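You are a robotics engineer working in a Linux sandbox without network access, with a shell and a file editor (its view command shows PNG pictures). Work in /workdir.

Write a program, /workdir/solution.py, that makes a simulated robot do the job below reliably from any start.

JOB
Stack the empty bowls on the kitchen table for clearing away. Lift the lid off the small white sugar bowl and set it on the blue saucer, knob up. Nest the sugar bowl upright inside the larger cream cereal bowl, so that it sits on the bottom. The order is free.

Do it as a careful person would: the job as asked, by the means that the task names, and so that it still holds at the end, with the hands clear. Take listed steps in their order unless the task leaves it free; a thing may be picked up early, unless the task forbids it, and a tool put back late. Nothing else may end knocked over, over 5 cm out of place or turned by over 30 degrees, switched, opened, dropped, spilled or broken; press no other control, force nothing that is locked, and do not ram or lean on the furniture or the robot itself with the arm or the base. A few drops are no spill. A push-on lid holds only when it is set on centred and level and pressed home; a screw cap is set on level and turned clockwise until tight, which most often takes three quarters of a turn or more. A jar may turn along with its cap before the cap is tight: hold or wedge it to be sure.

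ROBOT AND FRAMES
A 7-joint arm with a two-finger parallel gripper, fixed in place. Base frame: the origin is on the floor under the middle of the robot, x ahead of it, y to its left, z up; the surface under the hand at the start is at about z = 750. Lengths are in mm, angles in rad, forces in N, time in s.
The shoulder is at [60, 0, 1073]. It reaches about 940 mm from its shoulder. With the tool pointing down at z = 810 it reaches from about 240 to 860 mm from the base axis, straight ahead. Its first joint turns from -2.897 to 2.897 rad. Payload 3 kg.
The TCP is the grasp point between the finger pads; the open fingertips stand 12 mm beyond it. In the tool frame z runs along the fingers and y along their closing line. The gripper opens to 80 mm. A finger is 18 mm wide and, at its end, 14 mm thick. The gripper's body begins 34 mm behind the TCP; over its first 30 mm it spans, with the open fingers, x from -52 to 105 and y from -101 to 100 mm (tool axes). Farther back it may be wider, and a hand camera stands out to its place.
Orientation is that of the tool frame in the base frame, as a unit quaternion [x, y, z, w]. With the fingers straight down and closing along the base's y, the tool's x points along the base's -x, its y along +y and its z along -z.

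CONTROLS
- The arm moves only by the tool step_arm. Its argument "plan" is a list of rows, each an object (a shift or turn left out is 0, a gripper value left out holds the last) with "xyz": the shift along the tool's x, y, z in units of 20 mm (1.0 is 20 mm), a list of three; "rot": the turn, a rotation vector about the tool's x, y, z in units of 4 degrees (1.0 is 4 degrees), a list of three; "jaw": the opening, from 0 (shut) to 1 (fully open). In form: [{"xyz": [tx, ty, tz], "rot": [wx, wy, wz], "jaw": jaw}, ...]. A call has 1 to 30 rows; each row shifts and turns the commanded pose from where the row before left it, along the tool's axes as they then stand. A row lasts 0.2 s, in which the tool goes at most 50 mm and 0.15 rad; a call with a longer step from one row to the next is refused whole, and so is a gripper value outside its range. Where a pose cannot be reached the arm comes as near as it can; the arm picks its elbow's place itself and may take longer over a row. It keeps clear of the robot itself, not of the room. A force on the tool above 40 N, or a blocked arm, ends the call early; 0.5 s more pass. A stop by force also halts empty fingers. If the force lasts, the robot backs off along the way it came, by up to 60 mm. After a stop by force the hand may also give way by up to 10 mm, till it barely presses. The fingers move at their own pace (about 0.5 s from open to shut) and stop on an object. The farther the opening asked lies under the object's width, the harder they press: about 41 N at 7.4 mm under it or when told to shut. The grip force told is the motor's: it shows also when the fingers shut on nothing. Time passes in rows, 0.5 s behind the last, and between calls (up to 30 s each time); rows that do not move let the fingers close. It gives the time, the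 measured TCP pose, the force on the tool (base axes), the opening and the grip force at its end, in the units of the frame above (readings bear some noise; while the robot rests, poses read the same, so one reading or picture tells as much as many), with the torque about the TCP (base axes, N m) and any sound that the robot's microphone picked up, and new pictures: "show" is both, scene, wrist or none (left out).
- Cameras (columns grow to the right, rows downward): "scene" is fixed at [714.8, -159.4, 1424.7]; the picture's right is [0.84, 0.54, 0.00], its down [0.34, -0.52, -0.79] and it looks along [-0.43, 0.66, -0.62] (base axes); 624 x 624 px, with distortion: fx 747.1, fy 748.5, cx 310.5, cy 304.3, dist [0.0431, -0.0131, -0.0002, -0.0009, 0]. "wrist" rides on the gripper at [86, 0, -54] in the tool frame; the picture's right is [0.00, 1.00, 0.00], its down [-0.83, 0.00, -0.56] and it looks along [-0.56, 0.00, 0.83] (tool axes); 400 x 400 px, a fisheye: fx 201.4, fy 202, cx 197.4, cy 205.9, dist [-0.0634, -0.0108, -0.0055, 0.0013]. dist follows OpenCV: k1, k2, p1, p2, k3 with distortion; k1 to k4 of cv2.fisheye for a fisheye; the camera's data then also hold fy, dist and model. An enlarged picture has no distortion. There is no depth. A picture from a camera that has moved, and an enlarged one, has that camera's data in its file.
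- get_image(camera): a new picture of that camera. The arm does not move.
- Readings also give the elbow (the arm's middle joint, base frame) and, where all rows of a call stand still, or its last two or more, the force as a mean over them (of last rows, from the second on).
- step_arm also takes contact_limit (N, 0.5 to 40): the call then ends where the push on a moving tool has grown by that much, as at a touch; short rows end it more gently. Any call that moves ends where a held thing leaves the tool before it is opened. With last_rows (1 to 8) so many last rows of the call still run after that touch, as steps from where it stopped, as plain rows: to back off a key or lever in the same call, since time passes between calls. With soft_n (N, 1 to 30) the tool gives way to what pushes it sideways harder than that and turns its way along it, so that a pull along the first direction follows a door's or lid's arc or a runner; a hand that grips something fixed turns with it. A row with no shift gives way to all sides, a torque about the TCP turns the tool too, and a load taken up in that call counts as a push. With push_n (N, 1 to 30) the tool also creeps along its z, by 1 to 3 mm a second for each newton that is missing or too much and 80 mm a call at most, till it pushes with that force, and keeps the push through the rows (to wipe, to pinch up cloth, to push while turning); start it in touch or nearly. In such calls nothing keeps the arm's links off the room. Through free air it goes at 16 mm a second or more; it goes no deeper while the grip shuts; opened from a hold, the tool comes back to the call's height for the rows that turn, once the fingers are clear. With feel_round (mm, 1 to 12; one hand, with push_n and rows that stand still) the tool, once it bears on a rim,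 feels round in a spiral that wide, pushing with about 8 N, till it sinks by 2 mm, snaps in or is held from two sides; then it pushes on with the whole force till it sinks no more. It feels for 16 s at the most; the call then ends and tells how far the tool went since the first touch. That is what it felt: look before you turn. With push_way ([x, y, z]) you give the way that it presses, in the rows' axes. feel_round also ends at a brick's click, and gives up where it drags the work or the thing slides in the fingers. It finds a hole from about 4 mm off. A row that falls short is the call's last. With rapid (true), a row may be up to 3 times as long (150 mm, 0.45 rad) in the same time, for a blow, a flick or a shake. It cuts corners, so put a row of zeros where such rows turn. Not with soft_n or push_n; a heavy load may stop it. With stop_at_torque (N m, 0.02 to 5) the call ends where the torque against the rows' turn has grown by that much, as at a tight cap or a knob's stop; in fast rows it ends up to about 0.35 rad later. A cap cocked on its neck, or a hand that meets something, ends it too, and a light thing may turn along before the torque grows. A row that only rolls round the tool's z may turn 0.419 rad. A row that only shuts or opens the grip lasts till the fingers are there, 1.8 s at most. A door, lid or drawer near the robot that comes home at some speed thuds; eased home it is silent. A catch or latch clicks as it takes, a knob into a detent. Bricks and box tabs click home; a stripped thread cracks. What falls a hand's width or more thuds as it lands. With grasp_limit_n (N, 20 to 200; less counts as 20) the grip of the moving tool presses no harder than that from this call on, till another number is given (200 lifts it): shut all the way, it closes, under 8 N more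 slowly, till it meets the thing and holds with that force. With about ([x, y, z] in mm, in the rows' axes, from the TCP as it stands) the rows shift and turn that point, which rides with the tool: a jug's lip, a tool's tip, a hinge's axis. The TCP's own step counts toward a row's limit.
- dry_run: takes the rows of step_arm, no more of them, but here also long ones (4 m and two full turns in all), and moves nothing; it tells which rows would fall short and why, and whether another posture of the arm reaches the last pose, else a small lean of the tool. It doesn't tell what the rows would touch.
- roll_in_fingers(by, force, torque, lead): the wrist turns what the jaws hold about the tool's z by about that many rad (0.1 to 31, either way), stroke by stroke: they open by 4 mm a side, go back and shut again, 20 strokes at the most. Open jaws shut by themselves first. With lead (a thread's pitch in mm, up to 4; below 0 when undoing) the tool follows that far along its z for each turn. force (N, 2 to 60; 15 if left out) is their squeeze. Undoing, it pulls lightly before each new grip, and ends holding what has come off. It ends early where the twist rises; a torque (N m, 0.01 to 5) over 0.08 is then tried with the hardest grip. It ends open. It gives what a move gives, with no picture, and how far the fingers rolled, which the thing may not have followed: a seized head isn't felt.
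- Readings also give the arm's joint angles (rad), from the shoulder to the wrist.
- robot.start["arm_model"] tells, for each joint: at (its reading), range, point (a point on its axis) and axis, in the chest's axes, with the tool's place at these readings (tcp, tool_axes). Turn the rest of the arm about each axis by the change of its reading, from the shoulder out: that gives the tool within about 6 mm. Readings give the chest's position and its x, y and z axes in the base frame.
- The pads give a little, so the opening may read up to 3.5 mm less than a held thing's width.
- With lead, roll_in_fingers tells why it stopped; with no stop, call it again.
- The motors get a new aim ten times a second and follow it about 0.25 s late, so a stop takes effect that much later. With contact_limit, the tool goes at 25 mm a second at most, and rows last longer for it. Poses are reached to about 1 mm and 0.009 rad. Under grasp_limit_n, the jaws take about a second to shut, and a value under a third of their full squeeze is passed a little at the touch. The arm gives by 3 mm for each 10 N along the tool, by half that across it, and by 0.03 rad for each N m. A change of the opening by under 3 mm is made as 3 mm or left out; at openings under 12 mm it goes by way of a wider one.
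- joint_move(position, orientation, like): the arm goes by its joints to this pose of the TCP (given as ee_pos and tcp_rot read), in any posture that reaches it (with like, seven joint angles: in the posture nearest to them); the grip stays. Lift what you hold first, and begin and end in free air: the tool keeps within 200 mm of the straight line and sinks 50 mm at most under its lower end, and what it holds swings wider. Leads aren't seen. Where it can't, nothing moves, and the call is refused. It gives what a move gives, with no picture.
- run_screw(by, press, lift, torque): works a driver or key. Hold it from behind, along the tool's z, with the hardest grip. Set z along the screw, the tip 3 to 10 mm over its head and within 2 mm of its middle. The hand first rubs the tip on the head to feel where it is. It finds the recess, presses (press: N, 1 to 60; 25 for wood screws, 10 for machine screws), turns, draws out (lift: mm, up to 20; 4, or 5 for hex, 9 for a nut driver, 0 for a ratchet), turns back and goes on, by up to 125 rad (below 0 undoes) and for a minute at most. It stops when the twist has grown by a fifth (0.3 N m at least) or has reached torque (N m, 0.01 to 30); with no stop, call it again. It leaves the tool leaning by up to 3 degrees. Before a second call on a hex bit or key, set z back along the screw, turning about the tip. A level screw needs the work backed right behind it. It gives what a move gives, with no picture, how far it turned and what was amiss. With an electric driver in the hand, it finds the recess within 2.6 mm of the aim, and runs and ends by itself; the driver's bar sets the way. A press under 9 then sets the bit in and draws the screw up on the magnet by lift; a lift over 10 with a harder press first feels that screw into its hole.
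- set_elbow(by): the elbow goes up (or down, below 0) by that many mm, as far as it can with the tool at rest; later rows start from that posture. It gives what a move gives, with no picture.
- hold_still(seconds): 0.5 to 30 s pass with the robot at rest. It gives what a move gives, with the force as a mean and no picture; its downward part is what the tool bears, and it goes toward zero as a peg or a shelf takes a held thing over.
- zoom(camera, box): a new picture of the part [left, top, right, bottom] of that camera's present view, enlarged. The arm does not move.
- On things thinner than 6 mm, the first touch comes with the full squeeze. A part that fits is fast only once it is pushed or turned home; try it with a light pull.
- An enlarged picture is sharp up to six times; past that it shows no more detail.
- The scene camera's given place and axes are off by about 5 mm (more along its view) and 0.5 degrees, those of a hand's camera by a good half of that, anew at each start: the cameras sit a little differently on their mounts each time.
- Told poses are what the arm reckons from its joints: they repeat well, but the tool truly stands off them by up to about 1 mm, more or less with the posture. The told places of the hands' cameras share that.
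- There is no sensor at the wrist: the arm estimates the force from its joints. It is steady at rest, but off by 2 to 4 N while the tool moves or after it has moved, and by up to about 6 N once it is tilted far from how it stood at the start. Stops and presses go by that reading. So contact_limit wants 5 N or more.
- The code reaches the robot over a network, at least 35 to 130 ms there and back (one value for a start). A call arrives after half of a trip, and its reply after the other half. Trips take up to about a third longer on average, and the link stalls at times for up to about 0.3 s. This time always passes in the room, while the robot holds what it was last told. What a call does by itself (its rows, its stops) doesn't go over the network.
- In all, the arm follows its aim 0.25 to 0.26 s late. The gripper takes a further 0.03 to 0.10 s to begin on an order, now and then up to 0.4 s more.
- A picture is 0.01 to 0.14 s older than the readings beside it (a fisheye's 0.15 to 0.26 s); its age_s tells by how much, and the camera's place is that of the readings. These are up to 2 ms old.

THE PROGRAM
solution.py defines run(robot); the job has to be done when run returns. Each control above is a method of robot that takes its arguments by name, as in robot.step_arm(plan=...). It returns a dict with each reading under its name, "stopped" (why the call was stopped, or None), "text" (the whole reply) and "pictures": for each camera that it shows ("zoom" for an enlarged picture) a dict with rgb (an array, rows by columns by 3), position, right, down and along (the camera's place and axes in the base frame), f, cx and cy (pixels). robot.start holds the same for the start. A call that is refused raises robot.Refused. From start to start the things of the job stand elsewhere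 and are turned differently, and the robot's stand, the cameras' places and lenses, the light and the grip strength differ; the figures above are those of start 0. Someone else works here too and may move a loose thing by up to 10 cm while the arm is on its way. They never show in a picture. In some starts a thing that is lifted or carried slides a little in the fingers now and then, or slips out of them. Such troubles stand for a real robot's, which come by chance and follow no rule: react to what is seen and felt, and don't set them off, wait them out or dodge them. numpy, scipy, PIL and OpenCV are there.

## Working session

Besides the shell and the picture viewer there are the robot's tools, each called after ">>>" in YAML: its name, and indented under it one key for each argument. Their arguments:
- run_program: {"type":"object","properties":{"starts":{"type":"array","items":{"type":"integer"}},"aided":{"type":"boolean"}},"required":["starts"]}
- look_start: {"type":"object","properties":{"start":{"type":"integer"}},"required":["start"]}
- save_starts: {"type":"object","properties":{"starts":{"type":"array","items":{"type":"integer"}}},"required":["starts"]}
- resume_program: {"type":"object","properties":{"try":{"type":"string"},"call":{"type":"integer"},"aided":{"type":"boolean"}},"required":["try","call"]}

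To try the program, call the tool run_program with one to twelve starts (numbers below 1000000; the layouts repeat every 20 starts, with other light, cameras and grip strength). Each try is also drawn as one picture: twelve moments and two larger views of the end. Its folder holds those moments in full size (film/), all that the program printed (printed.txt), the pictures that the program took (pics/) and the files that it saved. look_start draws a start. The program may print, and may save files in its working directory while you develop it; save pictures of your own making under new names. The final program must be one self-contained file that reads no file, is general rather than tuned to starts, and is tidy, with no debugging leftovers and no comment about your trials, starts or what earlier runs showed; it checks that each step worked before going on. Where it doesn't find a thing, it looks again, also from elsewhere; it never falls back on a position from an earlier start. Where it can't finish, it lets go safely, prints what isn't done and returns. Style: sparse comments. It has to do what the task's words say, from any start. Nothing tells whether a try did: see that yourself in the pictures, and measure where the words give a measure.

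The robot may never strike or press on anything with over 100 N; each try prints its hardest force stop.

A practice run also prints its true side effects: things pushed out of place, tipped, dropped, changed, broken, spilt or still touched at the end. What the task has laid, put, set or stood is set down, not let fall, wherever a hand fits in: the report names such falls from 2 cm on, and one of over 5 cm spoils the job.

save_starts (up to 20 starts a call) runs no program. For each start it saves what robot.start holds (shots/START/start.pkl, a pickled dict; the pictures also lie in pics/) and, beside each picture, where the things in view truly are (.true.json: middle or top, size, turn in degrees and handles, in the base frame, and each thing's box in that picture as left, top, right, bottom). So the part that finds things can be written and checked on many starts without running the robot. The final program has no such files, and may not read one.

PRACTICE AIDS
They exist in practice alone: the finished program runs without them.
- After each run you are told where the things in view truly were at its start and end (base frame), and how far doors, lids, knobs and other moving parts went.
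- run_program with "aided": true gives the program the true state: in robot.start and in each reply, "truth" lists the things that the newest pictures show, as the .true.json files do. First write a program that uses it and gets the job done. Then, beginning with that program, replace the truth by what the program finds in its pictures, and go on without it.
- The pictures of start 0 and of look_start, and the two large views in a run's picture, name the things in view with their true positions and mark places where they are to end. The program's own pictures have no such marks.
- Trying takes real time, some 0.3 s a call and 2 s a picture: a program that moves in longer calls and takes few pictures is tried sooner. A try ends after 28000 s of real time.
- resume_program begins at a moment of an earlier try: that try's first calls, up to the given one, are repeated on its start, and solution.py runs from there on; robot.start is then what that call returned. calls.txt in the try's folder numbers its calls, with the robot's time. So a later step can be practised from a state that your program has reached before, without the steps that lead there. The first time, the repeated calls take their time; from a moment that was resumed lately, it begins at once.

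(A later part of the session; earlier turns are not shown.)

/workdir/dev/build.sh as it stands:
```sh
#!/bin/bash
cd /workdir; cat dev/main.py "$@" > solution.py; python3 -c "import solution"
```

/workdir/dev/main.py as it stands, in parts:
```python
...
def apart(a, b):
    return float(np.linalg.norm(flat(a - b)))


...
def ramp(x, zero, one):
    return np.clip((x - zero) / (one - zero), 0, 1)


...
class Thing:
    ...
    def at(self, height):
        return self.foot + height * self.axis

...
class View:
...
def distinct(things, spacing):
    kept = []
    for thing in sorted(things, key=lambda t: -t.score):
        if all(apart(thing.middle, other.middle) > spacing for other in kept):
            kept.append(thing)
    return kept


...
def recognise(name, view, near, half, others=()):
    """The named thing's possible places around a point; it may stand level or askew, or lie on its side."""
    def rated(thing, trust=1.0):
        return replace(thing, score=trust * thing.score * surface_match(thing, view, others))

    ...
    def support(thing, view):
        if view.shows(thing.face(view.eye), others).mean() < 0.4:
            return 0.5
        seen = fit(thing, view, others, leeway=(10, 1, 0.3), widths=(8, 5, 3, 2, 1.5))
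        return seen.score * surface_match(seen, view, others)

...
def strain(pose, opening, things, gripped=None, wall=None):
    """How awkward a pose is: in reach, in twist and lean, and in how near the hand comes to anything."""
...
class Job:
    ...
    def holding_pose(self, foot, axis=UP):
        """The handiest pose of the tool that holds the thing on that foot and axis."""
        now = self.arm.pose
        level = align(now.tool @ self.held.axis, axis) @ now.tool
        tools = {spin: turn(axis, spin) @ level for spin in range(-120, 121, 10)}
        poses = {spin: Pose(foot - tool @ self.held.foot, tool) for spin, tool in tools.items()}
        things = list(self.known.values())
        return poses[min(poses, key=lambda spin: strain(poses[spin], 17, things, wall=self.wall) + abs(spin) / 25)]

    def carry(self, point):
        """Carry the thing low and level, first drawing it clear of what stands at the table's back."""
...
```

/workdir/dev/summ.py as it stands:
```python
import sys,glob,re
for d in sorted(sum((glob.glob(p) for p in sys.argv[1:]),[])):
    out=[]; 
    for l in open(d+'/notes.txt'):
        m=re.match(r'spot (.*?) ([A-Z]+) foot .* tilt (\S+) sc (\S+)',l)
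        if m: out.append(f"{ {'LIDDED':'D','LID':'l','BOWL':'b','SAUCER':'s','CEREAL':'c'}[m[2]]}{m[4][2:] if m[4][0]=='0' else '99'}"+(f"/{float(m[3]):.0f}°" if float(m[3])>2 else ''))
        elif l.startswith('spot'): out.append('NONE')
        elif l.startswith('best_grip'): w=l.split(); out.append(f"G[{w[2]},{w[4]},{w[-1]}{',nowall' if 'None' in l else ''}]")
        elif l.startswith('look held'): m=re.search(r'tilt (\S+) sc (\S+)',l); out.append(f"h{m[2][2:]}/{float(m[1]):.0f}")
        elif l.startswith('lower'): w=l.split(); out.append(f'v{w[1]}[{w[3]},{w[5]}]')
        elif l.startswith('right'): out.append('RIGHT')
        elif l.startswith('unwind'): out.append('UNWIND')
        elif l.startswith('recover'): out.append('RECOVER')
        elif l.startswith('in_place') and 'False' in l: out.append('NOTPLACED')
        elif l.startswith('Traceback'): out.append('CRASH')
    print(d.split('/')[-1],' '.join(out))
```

>>> run_program:
  starts: [1020,1021,1022,1023,1024,1025,1026,1027,1028,1029]

```text
start 1020: the program ran to its end; ended at 113 s after 68 calls; force stops 0; side effects: none; picture: runs/028_start1020/film.png
truly, at the start (base frame, mm): sugar bowl lid middle [431.0, 686.0, 826.0], turned -15.0 degrees; saucer middle [379.0, 434.0, 760.0], turned 71.0 degrees; sugar bowl middle [431.0, 686.0, 782.0], turned -15.0 degrees; cereal bowl top [540.0, 282.0, 758.0], turned 127.0 degrees; tea towel middle [202.0, 586.0, 753.0], its own corners [[3.0, 549.0, 751.0], [7.0, 547.0, 753.0], [11.0, 552.0, 754.0], [15.0, 555.0, 756.0]], 26% lying open
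truly, at the end (base frame, mm): sugar bowl lid middle [380.0, 437.0, 774.0], turned -25.0 degrees; saucer middle [379.0, 434.0, 760.0], turned 71.0 degrees; sugar bowl middle [541.0, 283.0, 790.0], turned -47.0 degrees; cereal bowl top [540.0, 281.0, 758.0], turned 127.0 degrees; cereal bowl middle [540.0, 281.0, 784.0], turned 127.0 degrees; tea towel middle [202.0, 586.0, 753.0], its own corners [[3.0, 549.0, 751.0], [7.0, 547.0, 753.0], [11.0, 552.0, 754.0], [15.0, 555.0, 756.0]], 26% lying open; bread roll middle [567.0, 529.0, 776.0]; bread tray middle [616.0, 482.0, 770.0], turned -45.0 degrees; bread roll middle [661.0, 433.0, 778.0]; teaspoon middle [580.0, 128.0, 757.0], turned 45.0 degrees

start 1021: the program ran to its end; ended at 113 s after 66 calls; force stops 0; side effects: none; picture: runs/028_start1021/film.png
truly, at the start (base frame, mm): sugar bowl lid middle [840.0, 280.0, 826.0], turned -60.0 degrees; saucer middle [569.0, 147.0, 760.0], turned 44.0 degrees; sugar bowl middle [840.0, 280.0, 782.0], turned -60.0 degrees; cereal bowl top [558.0, -89.0, 758.0], turned -168.0 degrees; cereal bowl middle [558.0, -89.0, 784.0], turned -168.0 degrees
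truly, at the end (base frame, mm): sugar bowl lid middle [569.0, 147.0, 774.0], turned -70.0 degrees; saucer middle [569.0, 147.0, 760.0], turned 44.0 degrees; sugar bowl middle [559.0, -88.0, 790.0], turned -89.0 degrees; cereal bowl top [558.0, -89.0, 758.0], turned -168.0 degrees; cereal bowl middle [558.0, -89.0, 784.0], turned -168.0 degrees; tea towel middle [607.0, 372.0, 753.0], its own corners [[440.0, 486.0, 751.0], [442.0, 481.0, 753.0], [449.0, 482.0, 754.0], [453.0, 482.0, 756.0]], 26% lying open; bread roll middle [824.0, 73.0, 776.0]; bread tray middle [827.0, 5.0, 770.0], turned -90.0 degrees; teaspoon middle [550.0, -220.0, 757.0], turned 0.0 degrees; bread roll middle [823.0, -62.0, 778.0]

start 1022: the program ran to its end; ended at 101 s after 59 calls; force stops 0; side effects: none; picture: runs/028_start1022/film.png
truly, at the start (base frame, mm): sugar bowl lid middle [431.0, 686.0, 826.0], turned -15.0 degrees; saucer middle [284.0, 338.0, 760.0], turned 32.0 degrees; sugar bowl middle [431.0, 686.0, 782.0], turned -15.0 degrees; cereal bowl top [509.0, 243.0, 758.0], turned -24.0 degrees; cereal bowl middle [509.0, 243.0, 784.0], turned -24.0 degrees; bread roll middle [567.0, 528.0, 776.0]; bread tray middle [617.0, 482.0, 770.0], turned -45.0 degrees; bread roll middle [661.0, 433.0, 778.0]; tea towel middle [202.0, 586.0, 753.0], its own corners [[3.0, 549.0, 751.0], [8.0, 547.0, 753.0], [12.0, 552.0, 754.0], [15.0, 555.0, 756.0]], 26% lying open
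truly, at the end (base frame, mm): sugar bowl lid middle [285.0, 339.0, 774.0], turned -25.0 degrees; saucer middle [284.0, 338.0, 760.0], turned 32.0 degrees; sugar bowl middle [509.0, 242.0, 790.0], turned -57.0 degrees; cereal bowl top [509.0, 243.0, 758.0], turned -24.0 degrees; cereal bowl middle [509.0, 243.0, 784.0], turned -24.0 degrees; tea towel middle [202.0, 586.0, 753.0], its own corners [[3.0, 549.0, 751.0], [8.0, 547.0, 753.0], [12.0, 552.0, 754.0], [15.0, 555.0, 756.0]], 26% lying open; bread roll middle [567.0, 528.0, 776.0]; bread tray middle [617.0, 482.0, 770.0], turned -45.0 degrees; teaspoon middle [580.0, 127.0, 757.0], turned 45.0 degrees; bread roll middle [661.0, 433.0, 778.0]

start 1023: the program ran to its end; ended at 125 s after 77 calls; force stops 1, the hardest at 40 N; side effects: none; picture: runs/028_start1023/film.png
truly, at the start (base frame, mm): sugar bowl lid middle [740.0, 230.0, 826.0], turned -60.0 degrees; saucer middle [540.0, 110.0, 760.0], turned -90.0 degrees; sugar bowl middle [740.0, 230.0, 782.0], turned -60.0 degrees; cereal bowl top [386.0, -98.0, 758.0], turned -106.0 degrees; tea towel middle [507.0, 322.0, 753.0], its own corners [[340.0, 436.0, 751.0], [342.0, 431.0, 753.0], [349.0, 432.0, 754.0], [353.0, 432.0, 756.0]], 26% lying open; cereal bowl middle [386.0, -98.0, 784.0], turned -106.0 degrees
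truly, at the end (base frame, mm): sugar bowl lid middle [540.0, 110.0, 774.0], turned -56.0 degrees; saucer middle [540.0, 110.0, 760.0], turned -90.0 degrees; sugar bowl middle [388.0, -99.0, 790.0], turned -85.0 degrees; cereal bowl top [386.0, -98.0, 758.0], turned -106.0 degrees; cereal bowl middle [386.0, -98.0, 784.0], turned -106.0 degrees; tea towel middle [507.0, 322.0, 753.0], its own corners [[340.0, 436.0, 751.0], [342.0, 431.0, 753.0], [349.0, 432.0, 754.0], [353.0, 432.0, 756.0]], 26% lying open; bread roll middle [724.0, 23.0, 776.0]; bread tray middle [727.0, -45.0, 770.0], turned -90.0 degrees; bread roll middle [723.0, -112.0, 778.0]; teaspoon middle [450.0, -270.0, 757.0], turned 0.0 degrees
lid: stopped in row 5: the force on the tool passed its limit at 40 N (the readings are from after the stop); the commanded pose is now the measured one
sugar bowl: stopped in row 5: the held thing left the tool; the commanded pose is now the measured one

start 1024: the program ran to its end; ended at 147 s after 87 calls; force stops 0; side effects: none; picture: runs/028_start1024/film.png
truly, at the start (base frame, mm): sugar bowl lid middle [431.0, 686.0, 826.0], turned -15.0 degrees; saucer middle [365.0, 426.0, 760.0], turned 4.0 degrees; sugar bowl middle [431.0, 686.0, 782.0], turned -15.0 degrees; cereal bowl top [414.0, 115.0, 758.0], turned 46.0 degrees; cereal bowl middle [414.0, 115.0, 784.0], turned 46.0 degrees; teaspoon middle [580.0, 128.0, 757.0], turned 45.0 degrees; bread roll middle [661.0, 433.0, 778.0]; tumbler middle [754.0, 260.0, 796.0], turned -45.0 degrees; bread roll middle [567.0, 529.0, 776.0]; bread tray middle [616.0, 482.0, 770.0], turned -45.0 degrees; lid middle [827.0, 375.0, 960.0], turned -45.0 degrees
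truly, at the end (base frame, mm): sugar bowl lid middle [365.0, 426.0, 774.0], turned -23.0 degrees; saucer middle [365.0, 426.0, 760.0], turned 4.0 degrees; sugar bowl middle [414.0, 114.0, 790.0], turned -58.0 degrees; cereal bowl top [414.0, 115.0, 758.0], turned 46.0 degrees; cereal bowl middle [414.0, 115.0, 784.0], turned 46.0 degrees; tea towel middle [202.0, 586.0, 753.0], its own corners [[3.0, 549.0, 751.0], [7.0, 547.0, 753.0], [11.0, 552.0, 754.0], [15.0, 555.0, 756.0]], 26% lying open; bread roll middle [567.0, 529.0, 776.0]; bread tray middle [616.0, 482.0, 770.0], turned -45.0 degrees; bread roll middle [661.0, 433.0, 778.0]; teaspoon middle [580.0, 128.0, 757.0], turned 45.0 degrees
sugar bowl: stopped in row 4: the held thing left the tool; the commanded pose is now the measured one
sugar bowl: it has slid in the fingers

start 1025: the program ran to its end; ended at 108 s after 68 calls; force stops 0; side effects: none; picture: runs/028_start1025/film.png
truly, at the start (base frame, mm): sugar bowl lid middle [396.0, 721.0, 826.0], turned -15.0 degrees; saucer middle [339.0, 495.0, 760.0], turned -45.0 degrees; sugar bowl middle [396.0, 721.0, 782.0], turned -15.0 degrees; cereal bowl top [359.0, 238.0, 758.0], turned 5.0 degrees; cereal bowl middle [359.0, 238.0, 784.0], turned 5.0 degrees; teaspoon middle [544.0, 163.0, 757.0], turned 45.0 degrees; bread roll middle [626.0, 468.0, 778.0]; bread roll middle [532.0, 564.0, 776.0]; bread tray middle [581.0, 518.0, 770.0], turned -45.0 degrees; lid middle [792.0, 410.0, 960.0], turned -45.0 degrees; tumbler middle [719.0, 295.0, 796.0], turned -45.0 degrees; water bottle middle [792.0, 410.0, 856.0], turned -45.0 degrees
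truly, at the end (base frame, mm): sugar bowl lid middle [340.0, 494.0, 774.0], turned -14.0 degrees; saucer middle [339.0, 495.0, 760.0], turned -45.0 degrees; sugar bowl middle [358.0, 238.0, 790.0], turned -35.0 degrees; cereal bowl top [359.0, 238.0, 758.0], turned 5.0 degrees; cereal bowl middle [359.0, 238.0, 784.0], turned 5.0 degrees; tea towel middle [166.0, 621.0, 753.0], its own corners [[-32.0, 584.0, 751.0], [-28.0, 582.0, 753.0], [-24.0, 587.0, 754.0], [-20.0, 591.0, 756.0]], 26% lying open; bread roll middle [532.0, 564.0, 776.0]; bread tray middle [581.0, 518.0, 770.0], turned -45.0 degrees; bread roll middle [626.0, 468.0, 778.0]; teaspoon middle [544.0, 163.0, 757.0], turned 45.0 degrees
lid: it is no longer where it was seen

start 1026: the program ran to its end; ended at 128 s after 82 calls; force stops 0; side effects: none; picture: runs/028_start1026/film.png
truly, at the start (base frame, mm): sugar bowl lid middle [431.0, 686.0, 826.0], turned -15.0 degrees; saucer middle [355.0, 460.0, 760.0], turned -43.0 degrees; sugar bowl middle [431.0, 686.0, 782.0], turned -15.0 degrees; cereal bowl top [339.0, 196.0, 758.0], turned -155.0 degrees; tea towel middle [202.0, 586.0, 753.0], its own corners [[3.0, 549.0, 751.0], [7.0, 547.0, 753.0], [11.0, 552.0, 754.0], [15.0, 555.0, 756.0]], 26% lying open; cereal bowl middle [339.0, 196.0, 784.0], turned -155.0 degrees
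truly, at the end (base frame, mm): sugar bowl lid middle [355.0, 460.0, 774.0], turned -15.0 degrees; saucer middle [355.0, 460.0, 760.0], turned -43.0 degrees; sugar bowl middle [340.0, 198.0, 790.0], turned -35.0 degrees; cereal bowl top [339.0, 196.0, 758.0], turned -155.0 degrees; cereal bowl middle [339.0, 196.0, 784.0], turned -155.0 degrees; tea towel middle [202.0, 586.0, 753.0], its own corners [[3.0, 549.0, 751.0], [7.0, 547.0, 753.0], [11.0, 552.0, 754.0], [15.0, 555.0, 756.0]], 26% lying open; bread roll middle [567.0, 529.0, 776.0]; bread tray middle [617.0, 483.0, 770.0], turned -45.0 degrees; bread roll middle [661.0, 433.0, 778.0]; teaspoon middle [580.0, 128.0, 757.0], turned 45.0 degrees
lid: the arm fell short of its aim

start 1027: the program ran to its end; ended at 113 s after 65 calls; force stops 0; side effects: none; picture: runs/028_start1027/film.png
truly, at the start (base frame, mm): sugar bowl lid middle [361.0, 757.0, 826.0], turned -15.0 degrees; saucer middle [243.0, 479.0, 760.0], turned 143.0 degrees; sugar bowl middle [361.0, 757.0, 782.0], turned -15.0 degrees; cereal bowl top [344.0, 272.0, 758.0], turned -161.0 degrees; cereal bowl middle [344.0, 272.0, 784.0], turned -161.0 degrees; bread roll middle [496.0, 599.0, 776.0]; bread roll middle [591.0, 503.0, 778.0]; bread tray middle [546.0, 553.0, 770.0], turned -45.0 degrees; lid middle [757.0, 445.0, 960.0], turned -45.0 degrees; teaspoon middle [509.0, 198.0, 757.0], turned 45.0 degrees
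truly, at the end (base frame, mm): sugar bowl lid middle [243.0, 479.0, 774.0], turned -8.0 degrees; saucer middle [243.0, 479.0, 760.0], turned 143.0 degrees; sugar bowl middle [344.0, 274.0, 790.0], turned 36.0 degrees; cereal bowl middle [344.0, 272.0, 784.0], turned -161.0 degrees; tea towel middle [131.0, 657.0, 753.0], its own corners [[-68.0, 619.0, 751.0], [-63.0, 617.0, 753.0], [-59.0, 623.0, 754.0], [-56.0, 626.0, 756.0]], 26% lying open; bread roll middle [496.0, 599.0, 776.0]; bread tray middle [546.0, 553.0, 770.0], turned -45.0 degrees; teaspoon middle [509.0, 198.0, 757.0], turned 45.0 degrees; bread roll middle [591.0, 503.0, 778.0]

start 1028: the program ran to its end; ended at 111 s after 63 calls; force stops 1, the hardest at 40 N; side effects: none; picture: runs/028_start1028/film.png
truly, at the start (base frame, mm): sugar bowl lid middle [740.0, 280.0, 826.0], turned -60.0 degrees; saucer middle [428.0, 170.0, 760.0], turned -93.0 degrees; sugar bowl middle [740.0, 280.0, 782.0], turned -60.0 degrees; cereal bowl top [518.0, -23.0, 758.0], turned 168.0 degrees; tea towel middle [507.0, 372.0, 753.0], its own corners [[340.0, 486.0, 751.0], [342.0, 481.0, 753.0], [349.0, 482.0, 754.0], [353.0, 482.0, 756.0]], 26% lying open
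truly, at the end (base frame, mm): sugar bowl lid middle [428.0, 170.0, 774.0], turned -60.0 degrees; saucer middle [428.0, 170.0, 760.0], turned -93.0 degrees; sugar bowl middle [516.0, -21.0, 790.0], turned -83.0 degrees; cereal bowl middle [518.0, -23.0, 784.0], turned 168.0 degrees; tea towel middle [507.0, 372.0, 753.0], its own corners [[340.0, 486.0, 751.0], [342.0, 481.0, 753.0], [349.0, 482.0, 754.0], [353.0, 482.0, 756.0]], 26% lying open; bread roll middle [724.0, 73.0, 776.0]; bread tray middle [727.0, 5.0, 770.0], turned -90.0 degrees; bread roll middle [723.0, -62.0, 778.0]
lid: stopped in row 5: the force on the tool passed its limit at 40 N (the readings are from after the stop); the commanded pose is now the measured one

start 1029: the program ran to its end; ended at 157 s after 90 calls; force stops 0; side effects: none; picture: runs/028_start1029/film.png
truly, at the start (base frame, mm): sugar bowl lid middle [757.0, -360.0, 826.0], turned -105.0 degrees; saucer middle [530.0, -304.0, 760.0], turned -135.0 degrees; sugar bowl middle [757.0, -360.0, 782.0], turned -105.0 degrees; cereal bowl top [306.0, -235.0, 758.0], turned 32.0 degrees; cereal bowl middle [306.0, -235.0, 784.0], turned 32.0 degrees
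truly, at the end (base frame, mm): sugar bowl lid middle [531.0, -304.0, 774.0], turned -115.0 degrees; saucer middle [530.0, -304.0, 760.0], turned -135.0 degrees; sugar bowl middle [306.0, -233.0, 790.0], turned -134.0 degrees; cereal bowl top [306.0, -235.0, 758.0], turned 32.0 degrees; cereal bowl middle [306.0, -235.0, 784.0], turned 32.0 degrees; tea towel middle [657.0, -131.0, 753.0], its own corners [[619.0, 68.0, 751.0], [617.0, 63.0, 753.0], [623.0, 59.0, 754.0], [626.0, 56.0, 756.0]], 26% lying open; bread roll middle [599.0, -496.0, 776.0]; bread tray middle [553.0, -546.0, 770.0], turned -135.0 degrees; bread roll middle [503.0, -591.0, 778.0]; teaspoon middle [198.0, -509.0, 757.0], turned -45.0 degrees
sugar bowl: it lies on its side
sugar bowl: the arm fell short of its aim
```

```bash
cd /workdir && python3 dev/summ.py 'runs/028*'; for s in 1023 1028; do echo == $s; grep -n -A12 "MOVED lid" runs/028_start$s/notes.txt | cut -c1-220 | head -16; done; echo == 1029; grep -n -A40 "MOVED sugar" runs/028_start1029/notes.txt | cut -c1-200;  echo == 1025; grep -n -A8 "MOVED lid" runs/028_start1025/notes.txt | cut -c1-200; echo == 1026; grep -n -A8 "MOVED lid" runs/028_start1026/notes.txt | cut -c1-200
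```

```text
028_start1020 s99 s99 D90 D87 G[0,0,0.0] D87 G[0,0,0.0] l92 h93/1 h96/0 s99 h92/0 s98 h96/1 v0.2[2,1] s99 l89 c99 c96 b95 G[4,13,4.6] b95 G[3,9,3.3] b97 h98/1 h90/0 c97 h94/0 h95/0 NONE h92/0 c93 h88/0 c98 h92/0 v-0.2[3,9] c88 b97 s99 l89
028_start1021 s99 s99 l89 D88 G[0,0,0.0] l95 G[0,15,5.0] D92 h92/1 h88/1 s98 h91/1 h92/1 s99 h87/1 s98 h85/0 v0.6[7,14] s99 l93 UNWIND c97 c92 b94 G[3,9,3.3] b81 G[5,17,6.3] b95 h83/1 h83/0 c95 h81/1 c96 h88/1 v0.4[7,18] c97 b97 s99 l92
028_start1022 s99 s99 D94 D88 G[0,0,0.0,nowall] D65 G[0,0,0.0,nowall] l93 h95/1 h92/1 s99 h91/1 s98 h95/1 v0.4[5,1] s99 l94 c96 c93 b94 G[3,9,3.3] b82 G[3,9,3.3] b92 h92/1 h89/4 NONE h88/1 c90 h93/1 v-1.8[2,12] c95 b94 s99 l93
028_start1023 s99 s99 D89 D91 G[0,9,3.0,nowall] RECOVER s99 s99 D93 l90 G[0,0,0.0] l95 h94/1 h90/0 s97 h97/0 v0.1[6,1] s99 l91 c99 c99 b97 G[1,17,5.9] b93 G[1,17,5.9] b91 RECOVER c99 c99 b95 G[1,17,5.9] b92 h93/1 h93/4 c91 h95/1 v-0.2[2,18] c94 b99 s99 l94
028_start1024 s99 s99 D86 D87 G[0,0,0.0] D73 G[0,0,0.0] l93 h96/1 h89/1 s99 h91/1 s98 h98/0 v0.6[3,2] s99 l89 c99 c99 b95 G[9,25,35.0] b97 G[3,9,3.3] b92 RECOVER c99 c99 b93 G[13,9,4.4] b96 h96/15 v0.9[2,6] RECOVER c99 b95 G[3,9,3.3] b93 h96/1 h92/1 c97 h89/1 v-0.5[1,10] c98 b99 s99 l91
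028_start1025 s99 s99 D91 l92 G[0,21,10.4] NONE RECOVER s99 s99 D90 l89 G[0,3,1.0] l94 h95/1 h90/0 s98 h97/0 v-0.4[5,2] s99 l93 c99 c99 b96 G[5,15,5.4] b96 G[3,9,3.5] b97 h94/1 h89/0 NONE h88/0 c95 h89/0 c99 h93/1 v-0.1[1,10] c98 b99 s99 l93
028_start1026 s93 s95 l91 D89 G[0,0,0.0] D93 G[0,0,0.0] l91 h94/0 h92/0 s94 v4.3[0,0] RECOVER s96 s95 D88 G[0,0,0.0] l93 h93/1 h93/0 s95 h96/1 v1.6[4,1] s95 l91 c98 c99 b96 G[12,9,4.6] b96 G[13,9,4.8] b96 h93/2 h89/0 c95 h95/0 h89/0 c97 h93/0 v0.1[3,11] c88 b99 s95 l93
028_start1027 s99 s99 l90 D92 G[0,15,5.0] l83 G[0,9,3.0] l89 h93/0 h86/0 s95 h93/0 h85/1 s98 h84/0 s94 h91/0 v-0.1[1,8] s99 l94 c99 c99 b95 G[9,23,22.7] b93 G[4,13,4.6] b93 h86/1 h91/2 c96 h88/0 h94/0 c98 h91/2 v0.7[77,11] c96 b99 s99 l94
028_start1028 s99 s98 D88 l92 G[0,9,3.9,nowall] RECOVER s95 s98 D91 l91 G[0,0,0.0] l92 h95/1 h90/0 s93 h96/1 v0.5[2,2] s99 l95 c96 c96 b95 G[3,9,3.3] b80/5° G[3,6,2.2] b96 h95/8 h94/0 c97 h93/2 v0.2[0,14] c96 b99 s99 l96
028_start1029 s99 s99 D94 D91 G[0,0,0.0] D89 G[0,0,0.0] D90 h96/1 h91/1 s99 h93/1 h94/1 s99 h90/1 s98 h95/1 v1.0[4,2] s99 l91 c99 c98 b94 G[1,17,5.9] b77/110° RECOVER c99 b95 G[3,9,3.3] b95 h90/1 v-3.9[5,10] RECOVER UNWIND c99 c99 b93 G[3,9,3.3] b94 h91/2 h91/0 c92 h92/2 v0.3[3,10] c94 b99 s99 l93
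== 1023
16:MOVED lid 0 100 5
17-best_grip twist 0 lean 9 wall None strain 3.0
18-follow [841. 239. 884.] twist 0 lean 8 err [-8.5 -0.2  1.8] w 48.0 F [-2.8, 0.8, 2.1] t 23.0 stopped in row 5: the force on the tool passed its limit at 40 N (the 
19-follow [832. 239. 916.] twist 0 lean 8 err [ 0.1 -0.2  1.3] w 48.0 F [-2.2, 2.0, 3.0] t 24.4 
20-recover done
21-follow [446. 176. 930.] twist 0 lean 0 err [-0.6 -0.8  0.9] w 79.9 F [-0.5, 0.2, 2.7] t 27.1 
22-look #4 () mounts 5 [ 2.  -1.8 -1.8]
23-spot saucer SAUCER foot [539.6 110.6 749.4] tilt 0.1 sc 1.00
24-follow [471.  95. 930.] twist 0 lean 0 err [ 0.6 -0.6 -0.6] w 79.9 F [-1.8, 1.4, 0.8] t 28.8 
25-look #5 () mounts 5 [ 2.  -1.8 -1.8]
26-spot saucer SAUCER foot [541.6 108.9 749.9] tilt 0.0 sc 1.00
27-follow [774. 219. 930.] twist 0 lean 0 err [ 0.8  1.  -0.2] w 79.9 F [-1.5, 0.4, 2.0] t 31.4 
28-look #6 () mounts 5 [ 2.  -1.8 -1.8]
== 1028
16:MOVED lid 0 99 350
17-best_grip twist 0 lean 9 wall None strain 3.9
18-follow [838. 262. 884.] twist 0 lean 9 err [-5.7 -0.4  3.2] w 48.1 F [-1.8, -0.9, 3.6] t 23.9 stopped in row 5: the force on the tool passed its limit at 40 N (the 
19-follow [833. 261. 917.] twist 0 lean 8 err [-0.7  0.3 -2.1] w 48.1 F [-3.2, -0.3, -3.0] t 25.4 
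20-recover done
21-follow [453. 117. 930.] twist 1 lean 0 err [ 0.4 -1.3  1.1] w 80.0 F [-1.3, -0.4, -0.3] t 28.4 
22-look #4 () mounts 5 [2.4 1.2 0.4]
23-spot saucer SAUCER foot [428.3 170.1 749.5] tilt 0.0 sc 0.95
24-follow [432. 172. 930.] twist 0 lean 0 err [ 1.2 -0.1  0.3] w 80.0 F [-0.5, 0.9, 1.7] t 29.9 
25-look #5 () mounts 5 [2.4 1.2 0.4]
26-spot saucer SAUCER foot [428.1 170.9 749.6] tilt 0.0 sc 0.98
27-follow [771. 239. 930.] twist 0 lean 0 err [-0.2 -0.   0.2] w 80.0 F [0.9, -2.4, 1.1] t 32.7 
28-look #6 () mounts 5 [2.4 1.2 0.4]
== 1029
69:MOVED sugar bowl 0 91 162
70-best_grip twist 1 lean 17 wall (array([ 0.70710678, -0.70710678,  0.        ]), np.float64(917.5521679712267)) strain 5.9
71-follow [ 657. -361.  859.] twist 0 lean 17 err [-0.3 -0.2  0.4] w 28.4 F [-0.4, -1.8, -2.3] t 66.1 
72-look #17 () mounts 5 [-0.6  1.4  3.4]
73-spot sugar bowl BOWL foot [ 720.1 -364.8  803. ] tilt 109.8 sc 0.77
74-follow [ 659. -357.  889.] twist 0 lean 17 err [ 0.5 -0.1 -0.4] w 28.4 F [1.2, 0.0, -3.4] t 71.2 
75-recover done
76-follow [ 357. -282.  930.] twist 0 lean 0 err [-0.6 -0.2  0. ] w 79.6 F [-0.6, 0.3, -1.6] t 73.6 
77-look #18 () mounts 5 [-0.6  1.4  3.4]
78-spot cereal bowl CEREAL foot [ 306.2 -233.9  750.2] tilt 0.0 sc 0.99
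79-MOVED cereal bowl 1 100 119
80-follow [ 689. -329.  930.] twist 0 lean 1 err [ 0.8 -0.1 -1.5] w 79.6 F [0.5, -0.5, 0.2] t 76.3 
81-look #19 () mounts 5 [-0.6  1.4  3.4]
82-spot sugar bowl BOWL foot [ 757.8 -362.9  750.4] tilt 0.1 sc 0.95
83-best_grip twist 3 lean 9 wall (array([ 0.70710678, -0.70710678,  0.        ]), np.float64(918.4934051318247)) strain 3.3
84-follow [ 744. -390.  859.] twist 2 lean 9 err [-0.2 -0.4  0.4] w 28.4 F [-0.4, 0.0, -3.7] t 79.9 
85-look #20 () mounts 5 [-0.6  1.4  3.4]
86-spot sugar bowl BOWL foot [ 755.8 -361.   749.2] tilt 0.0 sc 0.95
87-follow [ 738. -395.  804.] twist 3 lean 9 err [-0.3  0.3  0.2] w 28.4 F [-0.4, 0.6, -0.4] t 84.1 
88-look #21 () mounts 5 [-0.6  1.4  3.4]
89-jaw (0,) w 5.5 f 45.0 F [-1.2, 0.2, 0.1]
90-follow [ 738. -395.  853.] twist 3 lean 9 err [ 0.6 -0.3 -0.2] w 5.5 F [0.2, -0.6, -6.1] t 87.2 
91-look #22 () mounts 5 [-0.6  1.4  3.4]
92-look held BOWL foot [ 754.9 -362.2  797.9] tilt 1.2 sc 0.90 rel [ 0.5 45.2 48.5]
93-follow [ 231. -170.  902.] twist 3 lean 10 err [ 26.  -11.3   1.2] w 4.6 F [1.0, -1.0, -4.5] t 93.4 
94-follow [ 231. -170.  902.] twist 3 lean 10 err [ 26.2 -11.6   1.4] w 4.6 F [1.0, -1.1, -4.5] t 94.1 
95-follow [ 734. -390.  902.] twist 6 lean 10 err [-1.5 -2.3 -1.8] w 4.4 F [0.5, -0.3, -3.2] t 99.5 
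96-follow [ 734. -390.  902.] twist 5 lean 9 err [ 0.6 -0.1 -0.2] w 4.4 F [-1.2, 0.6, -2.2] t 100.3 
97-follow [ 734. -390.  902.] twist 5 lean 10 err [-0.5 -0.7 -0.3] w 4.4 F [-1.5, -0.6, -4.0] t 101.0 
98-follow [ 734. -390.  789.] twist 5 lean 10 err [-2.   0.7 12.1] w 4.4 F [0.9, -0.6, -2.0] t 109.5 stopped in row 7: the force on the tool changed by as much as was aske
99-lower -3.9 twist 5 lean 10 [2.244, -1.297, -2.313, 0.951, -1.042, 1.25, 0.483]
100-jaw (15.4,) w 15.4 f 0.0 F [0.2, -1.3, -0.3]
101-follow [ 735. -385.  880.] twist 6 lean 10 err [-0.4 -0.1 -1.3] w 15.4 F [-1.5, -2.0, -1.3] t 112.6 
102-recover done
103-follow [ 735. -385.  950.] twist 6 lean 10 err [0.4 0.7 0.9] w 15.4 F [0.5, -0.6, -2.0] t 113.7 
104-unwind [2.222, -1.189, -2.255, 0.979, -1.012, 1.351, 0.475] [-0.49, -0.18, -0.03, 2.501, -0.003, 0.819, -0.002]
105-follow [ 390. -243.  930.] twist 0 lean 0 err [-0.6  0.2 -0.2] w 79.4 F [-0.5, -1.5, -0.6] t 120.0 
106-look #23 () mounts 5 [-0.6  1.4  3.4]
107-spot cereal bowl CEREAL foot [ 306.5 -234.8  749.8] tilt 0.0 sc 0.99
108-follow [ 357. -283.  930.] twist 0 lean 0 err [ 0.2 -0.4  0.7] w 79.4 F [1.3, -0.6, -1.2] t 121.3 
109-look #24 () mounts 5 [-0.6  1.4  3.4]
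== 1025
16:MOVED lid 0 89 14
17-best_grip twist 0 lean 21 wall (array([0.70710678, 0.70710678, 0.        ]), np.float64(913.7860672321176)) strain 10.4
18-follow [484. 743. 884.] twist 0 lean 21 err [-1.   0.5 -0.3] w 48.0 F [0.0, -0.4, -0.5] t 24.8 
19-look #4 () mounts 4 [-1.   2.4  2. ]
20-spot lid None
21-follow [483. 744. 913.] twist 0 lean 21 err [-0.1  0.3  0. ] w 48.0 F [0.5, 1.4, -2.1] t 27.1 
22-recover done
23-follow [349. 524. 930.] twist 0 lean 0 err [-0.2 -0.9 -0.2] w 79.9 F [0.3, 0.1, -0.3] t 29.2 
24-look #5 () mounts 5 [-0.4  2.4  2.2]
== 1026
15:MOVED lid 0 100 292
16-best_grip twist 0 lean 0 wall (array([0.70710678, 0.70710678, 0.        ]), np.float64(912.8893210947488)) strain 0.0
17-follow [469. 593. 884.] twist 0 lean 0 err [-0.1  0.5  0.1] w 48.0 F [-1.0, -1.0, 0.0] t 22.7 
18-look #4 () mounts 4 [-3.8 -1.4  4. ]
19-spot lid LIDDED foot [432.6 684.9 750.1] tilt 0.0 sc 0.93
20-best_grip twist 0 lean 0 wall (array([0.70710678, 0.70710678, 0.        ]), np.float64(912.8893210947488)) strain 0.0
21-follow [433. 685. 884.] twist 0 lean 0 err [-0.2 -1.3  0.1] w 48.0 F [0.4, 0.0, -0.8] t 25.1 
22-look #5 () mounts 4 [-3.8 -1.4  4. ]
23-spot lid LID foot [431.3 684.8 807.4] tilt 0.0 sc 0.91
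```

```bash
cd /workdir && sed -n 22,50p runs/028_start1026/notes.txt | cut -c1-200; grep -n MOVED runs/028_start1026/notes.txt; ls runs/028_start1023/film runs/028_start1023/pics | head -50
```

```text
look #5 () mounts 4 [-3.8 -1.4  4. ]
spot lid LID foot [431.3 684.8 807.4] tilt 0.0 sc 0.91
follow [431. 685. 838.] twist 0 lean 0 err [-0.3  1.   0.2] w 48.0 F [1.0, -1.8, 0.3] t 28.8 
look #6 () mounts 4 [-3.8 -1.4  4. ]
jaw (0,) w 18.5 f 40.4 F [-1.2, -0.6, 2.8]
follow [431. 686. 870.] twist 0 lean 1 err [-0.1 -0.3 -2. ] w 18.5 F [-0.7, -0.4, -1.6] t 31.3 
look #7 () mounts 4 [-3.8 -1.4  4. ]
look held LID foot [431.4 686.5 835.5] tilt 0.5 sc 0.94 rel [-0.5 -0.2 32.5]
follow [357. 460. 864.] twist 4 lean 0 err [-0.2  0.5  1.3] w 18.5 F [-0.5, 0.6, -0.8] t 34.6 
look #8 () mounts 4 [-3.8 -1.4  4. ]
look held LID foot [356.8 460.5 833.7] tilt 0.2 sc 0.92 rel [-0.1 -0.1 32.1]
spot saucer SAUCER foot [355.1 459.5 749.8] tilt 0.0 sc 0.94
MOVED saucer 1 100 14
follow [452. 484. 816.] twist 1 lean 1 err [0.3 1.  4.7] w 18.5 F [-1.7, -1.8, 9.5] t 37.9 
follow [452. 484. 816.] twist 0 lean 0 err [0.2 1.1 4.2] w 18.5 F [-3.8, -4.2, 17.4] t 38.7 
follow [431. 685. 864.] twist 0 lean 1 err [ -0.8  -0.7 -12.2] w 18.5 F [0.1, -1.1, -2.1] t 42.0 
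follow [431. 685. 864.] twist 0 lean 1 err [ 0.  -0.5  0.4] w 18.5 F [-0.7, -0.8, -1.8] t 42.7 
follow [431. 685. 865.] twist 0 lean 0 err [-0.2 -0.6 -0.3] w 18.5 F [-0.4, 0.0, -1.0] t 43.5 
follow [431. 685. 823.] twist 0 lean 0 err [ 0.5  0.6 20.3] w 18.5 F [-0.9, 0.2, -0.3] t 46.1 stopped in row 10: the force on the tool changed by as much as was ask
lower 4.3 twist 0 lean 0 [1.129, 1.047, -0.094, 1.021, 0.086, 1.077, -0.024]
jaw (29.5,) w 29.5 f 0.0 F [-0.6, 0.0, -0.1]
follow [432. 685. 880.] twist 0 lean 0 err [ 0.2 -0.3 -0.6] w 29.5 F [-0.9, -1.1, -1.1] t 48.4 
recover done
follow [408. 429. 930.] twist 0 lean 0 err [-1.2 -1.   0.5] w 79.9 F [-0.6, -0.1, -0.4] t 50.4 
look #9 () mounts 5 [-3.2 -0.8  4.4]
spot saucer SAUCER foot [355.1 458.2 749.4] tilt 0.0 sc 0.96
follow [317. 399. 930.] twist 0 lean 0 err [ 0.4  1.1 -0.1] w 79.9 F [-1.0, 0.1, 0.7] t 52.0 
look #10 () mounts 5 [-3.2 -0.8  4.4]
spot saucer SAUCER foot [354.7 458.9 749.3] tilt 0.1 sc 0.95
15:MOVED lid 0 100 292
34:MOVED saucer 1 100 14
91:MOVED sugar bowl 0 30 111
110:MOVED cereal bowl 1 22 26
runs/028_start1023/film:
00_0s.png
01_17s.png
02_23s.png
03_34s.png
04_45s.png
05_52s.png
06_69s.png
07_77s.png
08_90s.png
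09_107s.png
10_114s.png
11_125s.png

runs/028_start1023/pics:
000_scene.json
000_scene.png
000_wrist.json
000_wrist.png
002_wrist.json
002_wrist.png
005_wrist.json
005_wrist.png
008_wrist.json
008_wrist.png
010_wrist.json
010_wrist.png
015_wrist.json
015_wrist.png
018_wrist.json
018_wrist.png
020_wrist.json
020_wrist.png
022_wrist.json
022_wrist.png
025_wrist.json
025_wrist.png
028_wrist.json
028_wrist.png
031_wrist.json
031_wrist.png
034_wrist.json
034_wrist.png
036_wrist.json
036_wrist.png
043_wrist.json
043_wrist.png
046_wrist.json
046_wrist.png
048_wrist.json
```

View /workdir/runs/028_start1023/film.png

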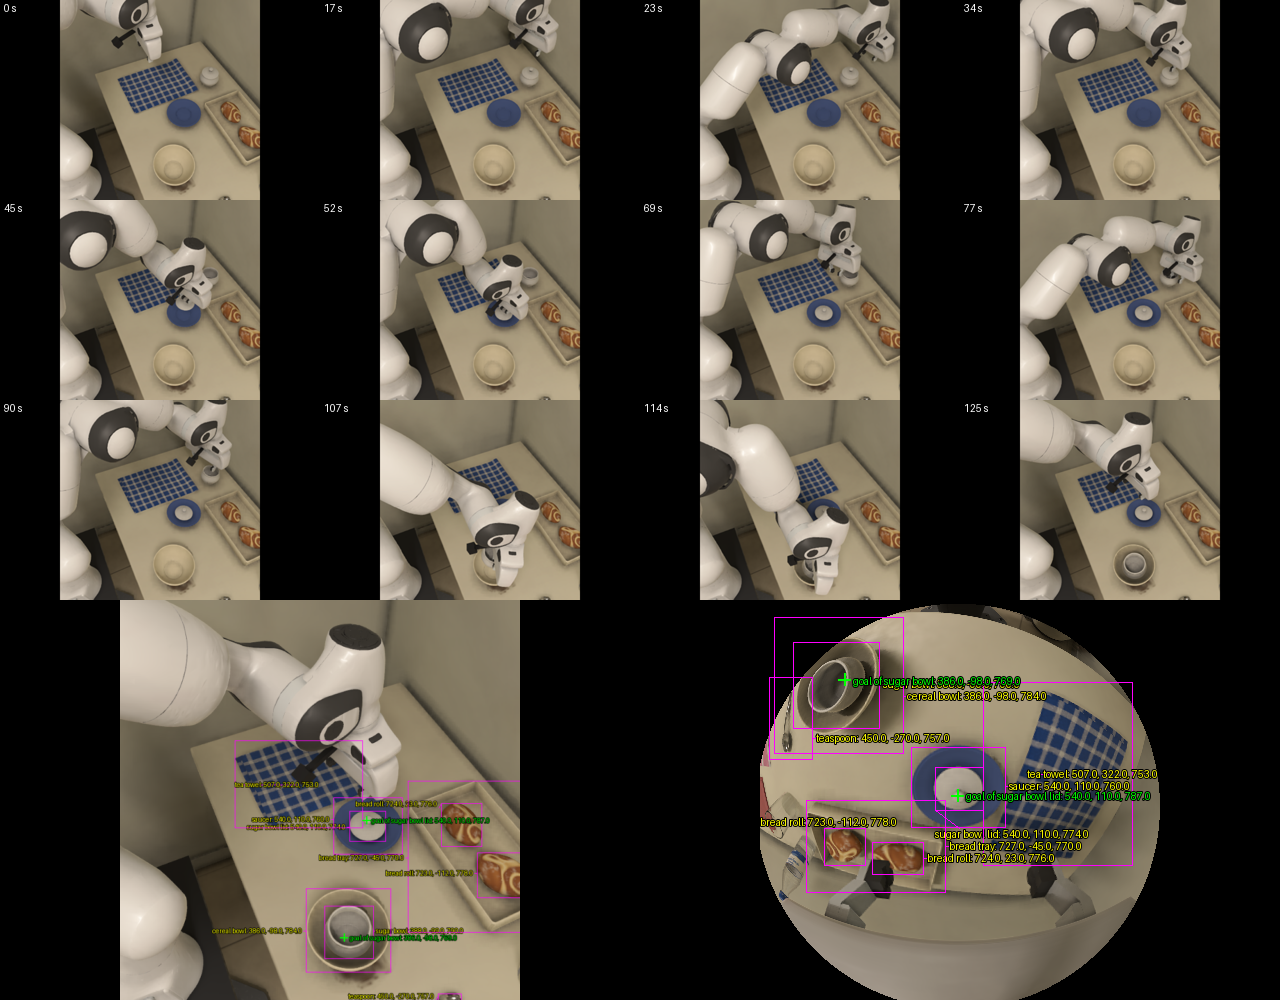

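```bash
cd /workdir && cp dev/main.py dev/main_before_tidy.py && awk 'length>112 {print FILENAME":"FNR": "length": "$0}' dev/main.py; python3 -m pyflakes dev/main.py 2>&1 | head; grep -n '#' dev/main.py
```

```text
dev/main.py:393: 115:     return float(np.average(ramp(edge, 0.05, 0.4), weights=np.where(outer[k], 1, 0.6)) * ramp(k.mean(), 0.1, 0.45))
dev/main.py:407: 115:         match *= 0.55 + 0.45 * (ramp(bright - dark, 0.3, 0.55) if shape.hollow else ramp(bright - dark, 0.7, 0.42))
dev/main.py:510: 113:     found = [thing for view in views for thing in recognise(name, view, near, half, others) if thing.score > 0.4]
dev/main.py:511: 115:     return distinct([replace(t, score=np.mean([support(t, view) for view in views]) - apart(t.middle, near) / 5000)
dev/main.py:733: 115:         """Places to look at. Unknown ones are checked from high up first, since something tall may stand there."""
dev/main.py:797: 115:         """Roll a lying bowl onto its foot: fingertips that pass just over an upright bowl catch the raised rim."""
dev/main.py:857: 115:         return poses[min(poses, key=lambda spin: strain(poses[spin], 17, things, wall=self.wall) + abs(spin) / 25)]
python3.13: No module named pyflakes
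14:# ---------------------------------------------------------------- geometry
85:# ---------------------------------------------------------------- crockery
167:# The shapes that each thing may show, each with the height of its foot over the table.
232:# ------------------------------------------------------------------ vision
515:# --------------------------------------------------------------------- arm
624:# --------------------------------------------------------------------- job
631:    floor: float       # height of the goal's inner bottom
632:    carry: float       # height over the table at which it travels
633:    depth: float       # the grip's depth under the top
634:    radius: float      # its distance from the axis
635:    roll: float        # its slope, in degrees
637:    widths: tuple      # what the jaws read while they hold it
691:    # Finding things
784:    # Taking up
848:    # Setting down
```

```bash
cd /workdir && python3 - <<'EOF'
p='dev/main.py'; s=open(p).read()
def rep(a,b):
    global s
    assert s.count(a)==1,a
    s=s.replace(a,b)
rep("""    return float(np.average(ramp(edge, 0.05, 0.4), weights=np.where(outer[k], 1, 0.6)) * ramp(k.mean(), 0.1, 0.45))
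""","""    match = np.average(ramp(edge, 0.05, 0.4), weights=np.where(outer[k], 1, 0.6))
    return float(match * ramp(k.mean(), 0.1, 0.45))
""")
rep("""        match *= 0.55 + 0.45 * (ramp(bright - dark, 0.3, 0.55) if shape.hollow else ramp(bright - dark, 0.7, 0.42))
""","""        spread = bright - dark
        match *= 0.55 + 0.45 * (ramp(spread, 0.3, 0.55) if shape.hollow else ramp(spread, 0.7, 0.42))
""")
rep("""    found = [thing for view in views for thing in recognise(name, view, near, half, others) if thing.score > 0.4]
    return distinct([replace(t, score=np.mean([support(t, view) for view in views]) - apart(t.middle, near) / 5000)
                     for t in found], 60)
""","""    def rated(thing):
        score = np.mean([support(thing, view) for view in views]) - apart(thing.middle, near) / 5000
        return replace(thing, score=score)

    found = [thing for view in views for thing in recognise(name, view, near, half, others)]
    return distinct([rated(thing) for thing in found if thing.score > 0.4], 60)
""")
rep('"""Places to look at. Unknown ones are checked from high up first, since something tall may stand there."""',
    '"""Places to look at; new ones are first checked from high up, as something tall may stand there."""')
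rep('"""Roll a lying bowl onto its foot: fingertips that pass just over an upright bowl catch the raised rim."""',
    '"""Roll a lying bowl onto its foot: the fingertips pass over it and catch its raised rim."""')
rep("""        things = list(self.known.values())
        return poses[min(poses, key=lambda spin: strain(poses[spin], 17, things, wall=self.wall) + abs(spin) / 25)]
""","""        things = list(self.known.values())
        best = min(poses, key=lambda spin: strain(poses[spin], 17, things, wall=self.wall) + abs(spin) / 25)
        return poses[best]
""")
open(p,'w').write(s)
EOF
awk 'length>112 {print FNR": "length}' dev/main.py; dev/build.sh; rm -f notes.txt keep.pkl; cmp solution.py dev/main.py && echo clean; grep -nE "open\(|pickle|truth|import " solution.py
```

```text
clean
2:from dataclasses import dataclass, replace
4:import cv2
5:import numpy as np
6:from scipy.spatial.transform import Rotation
```

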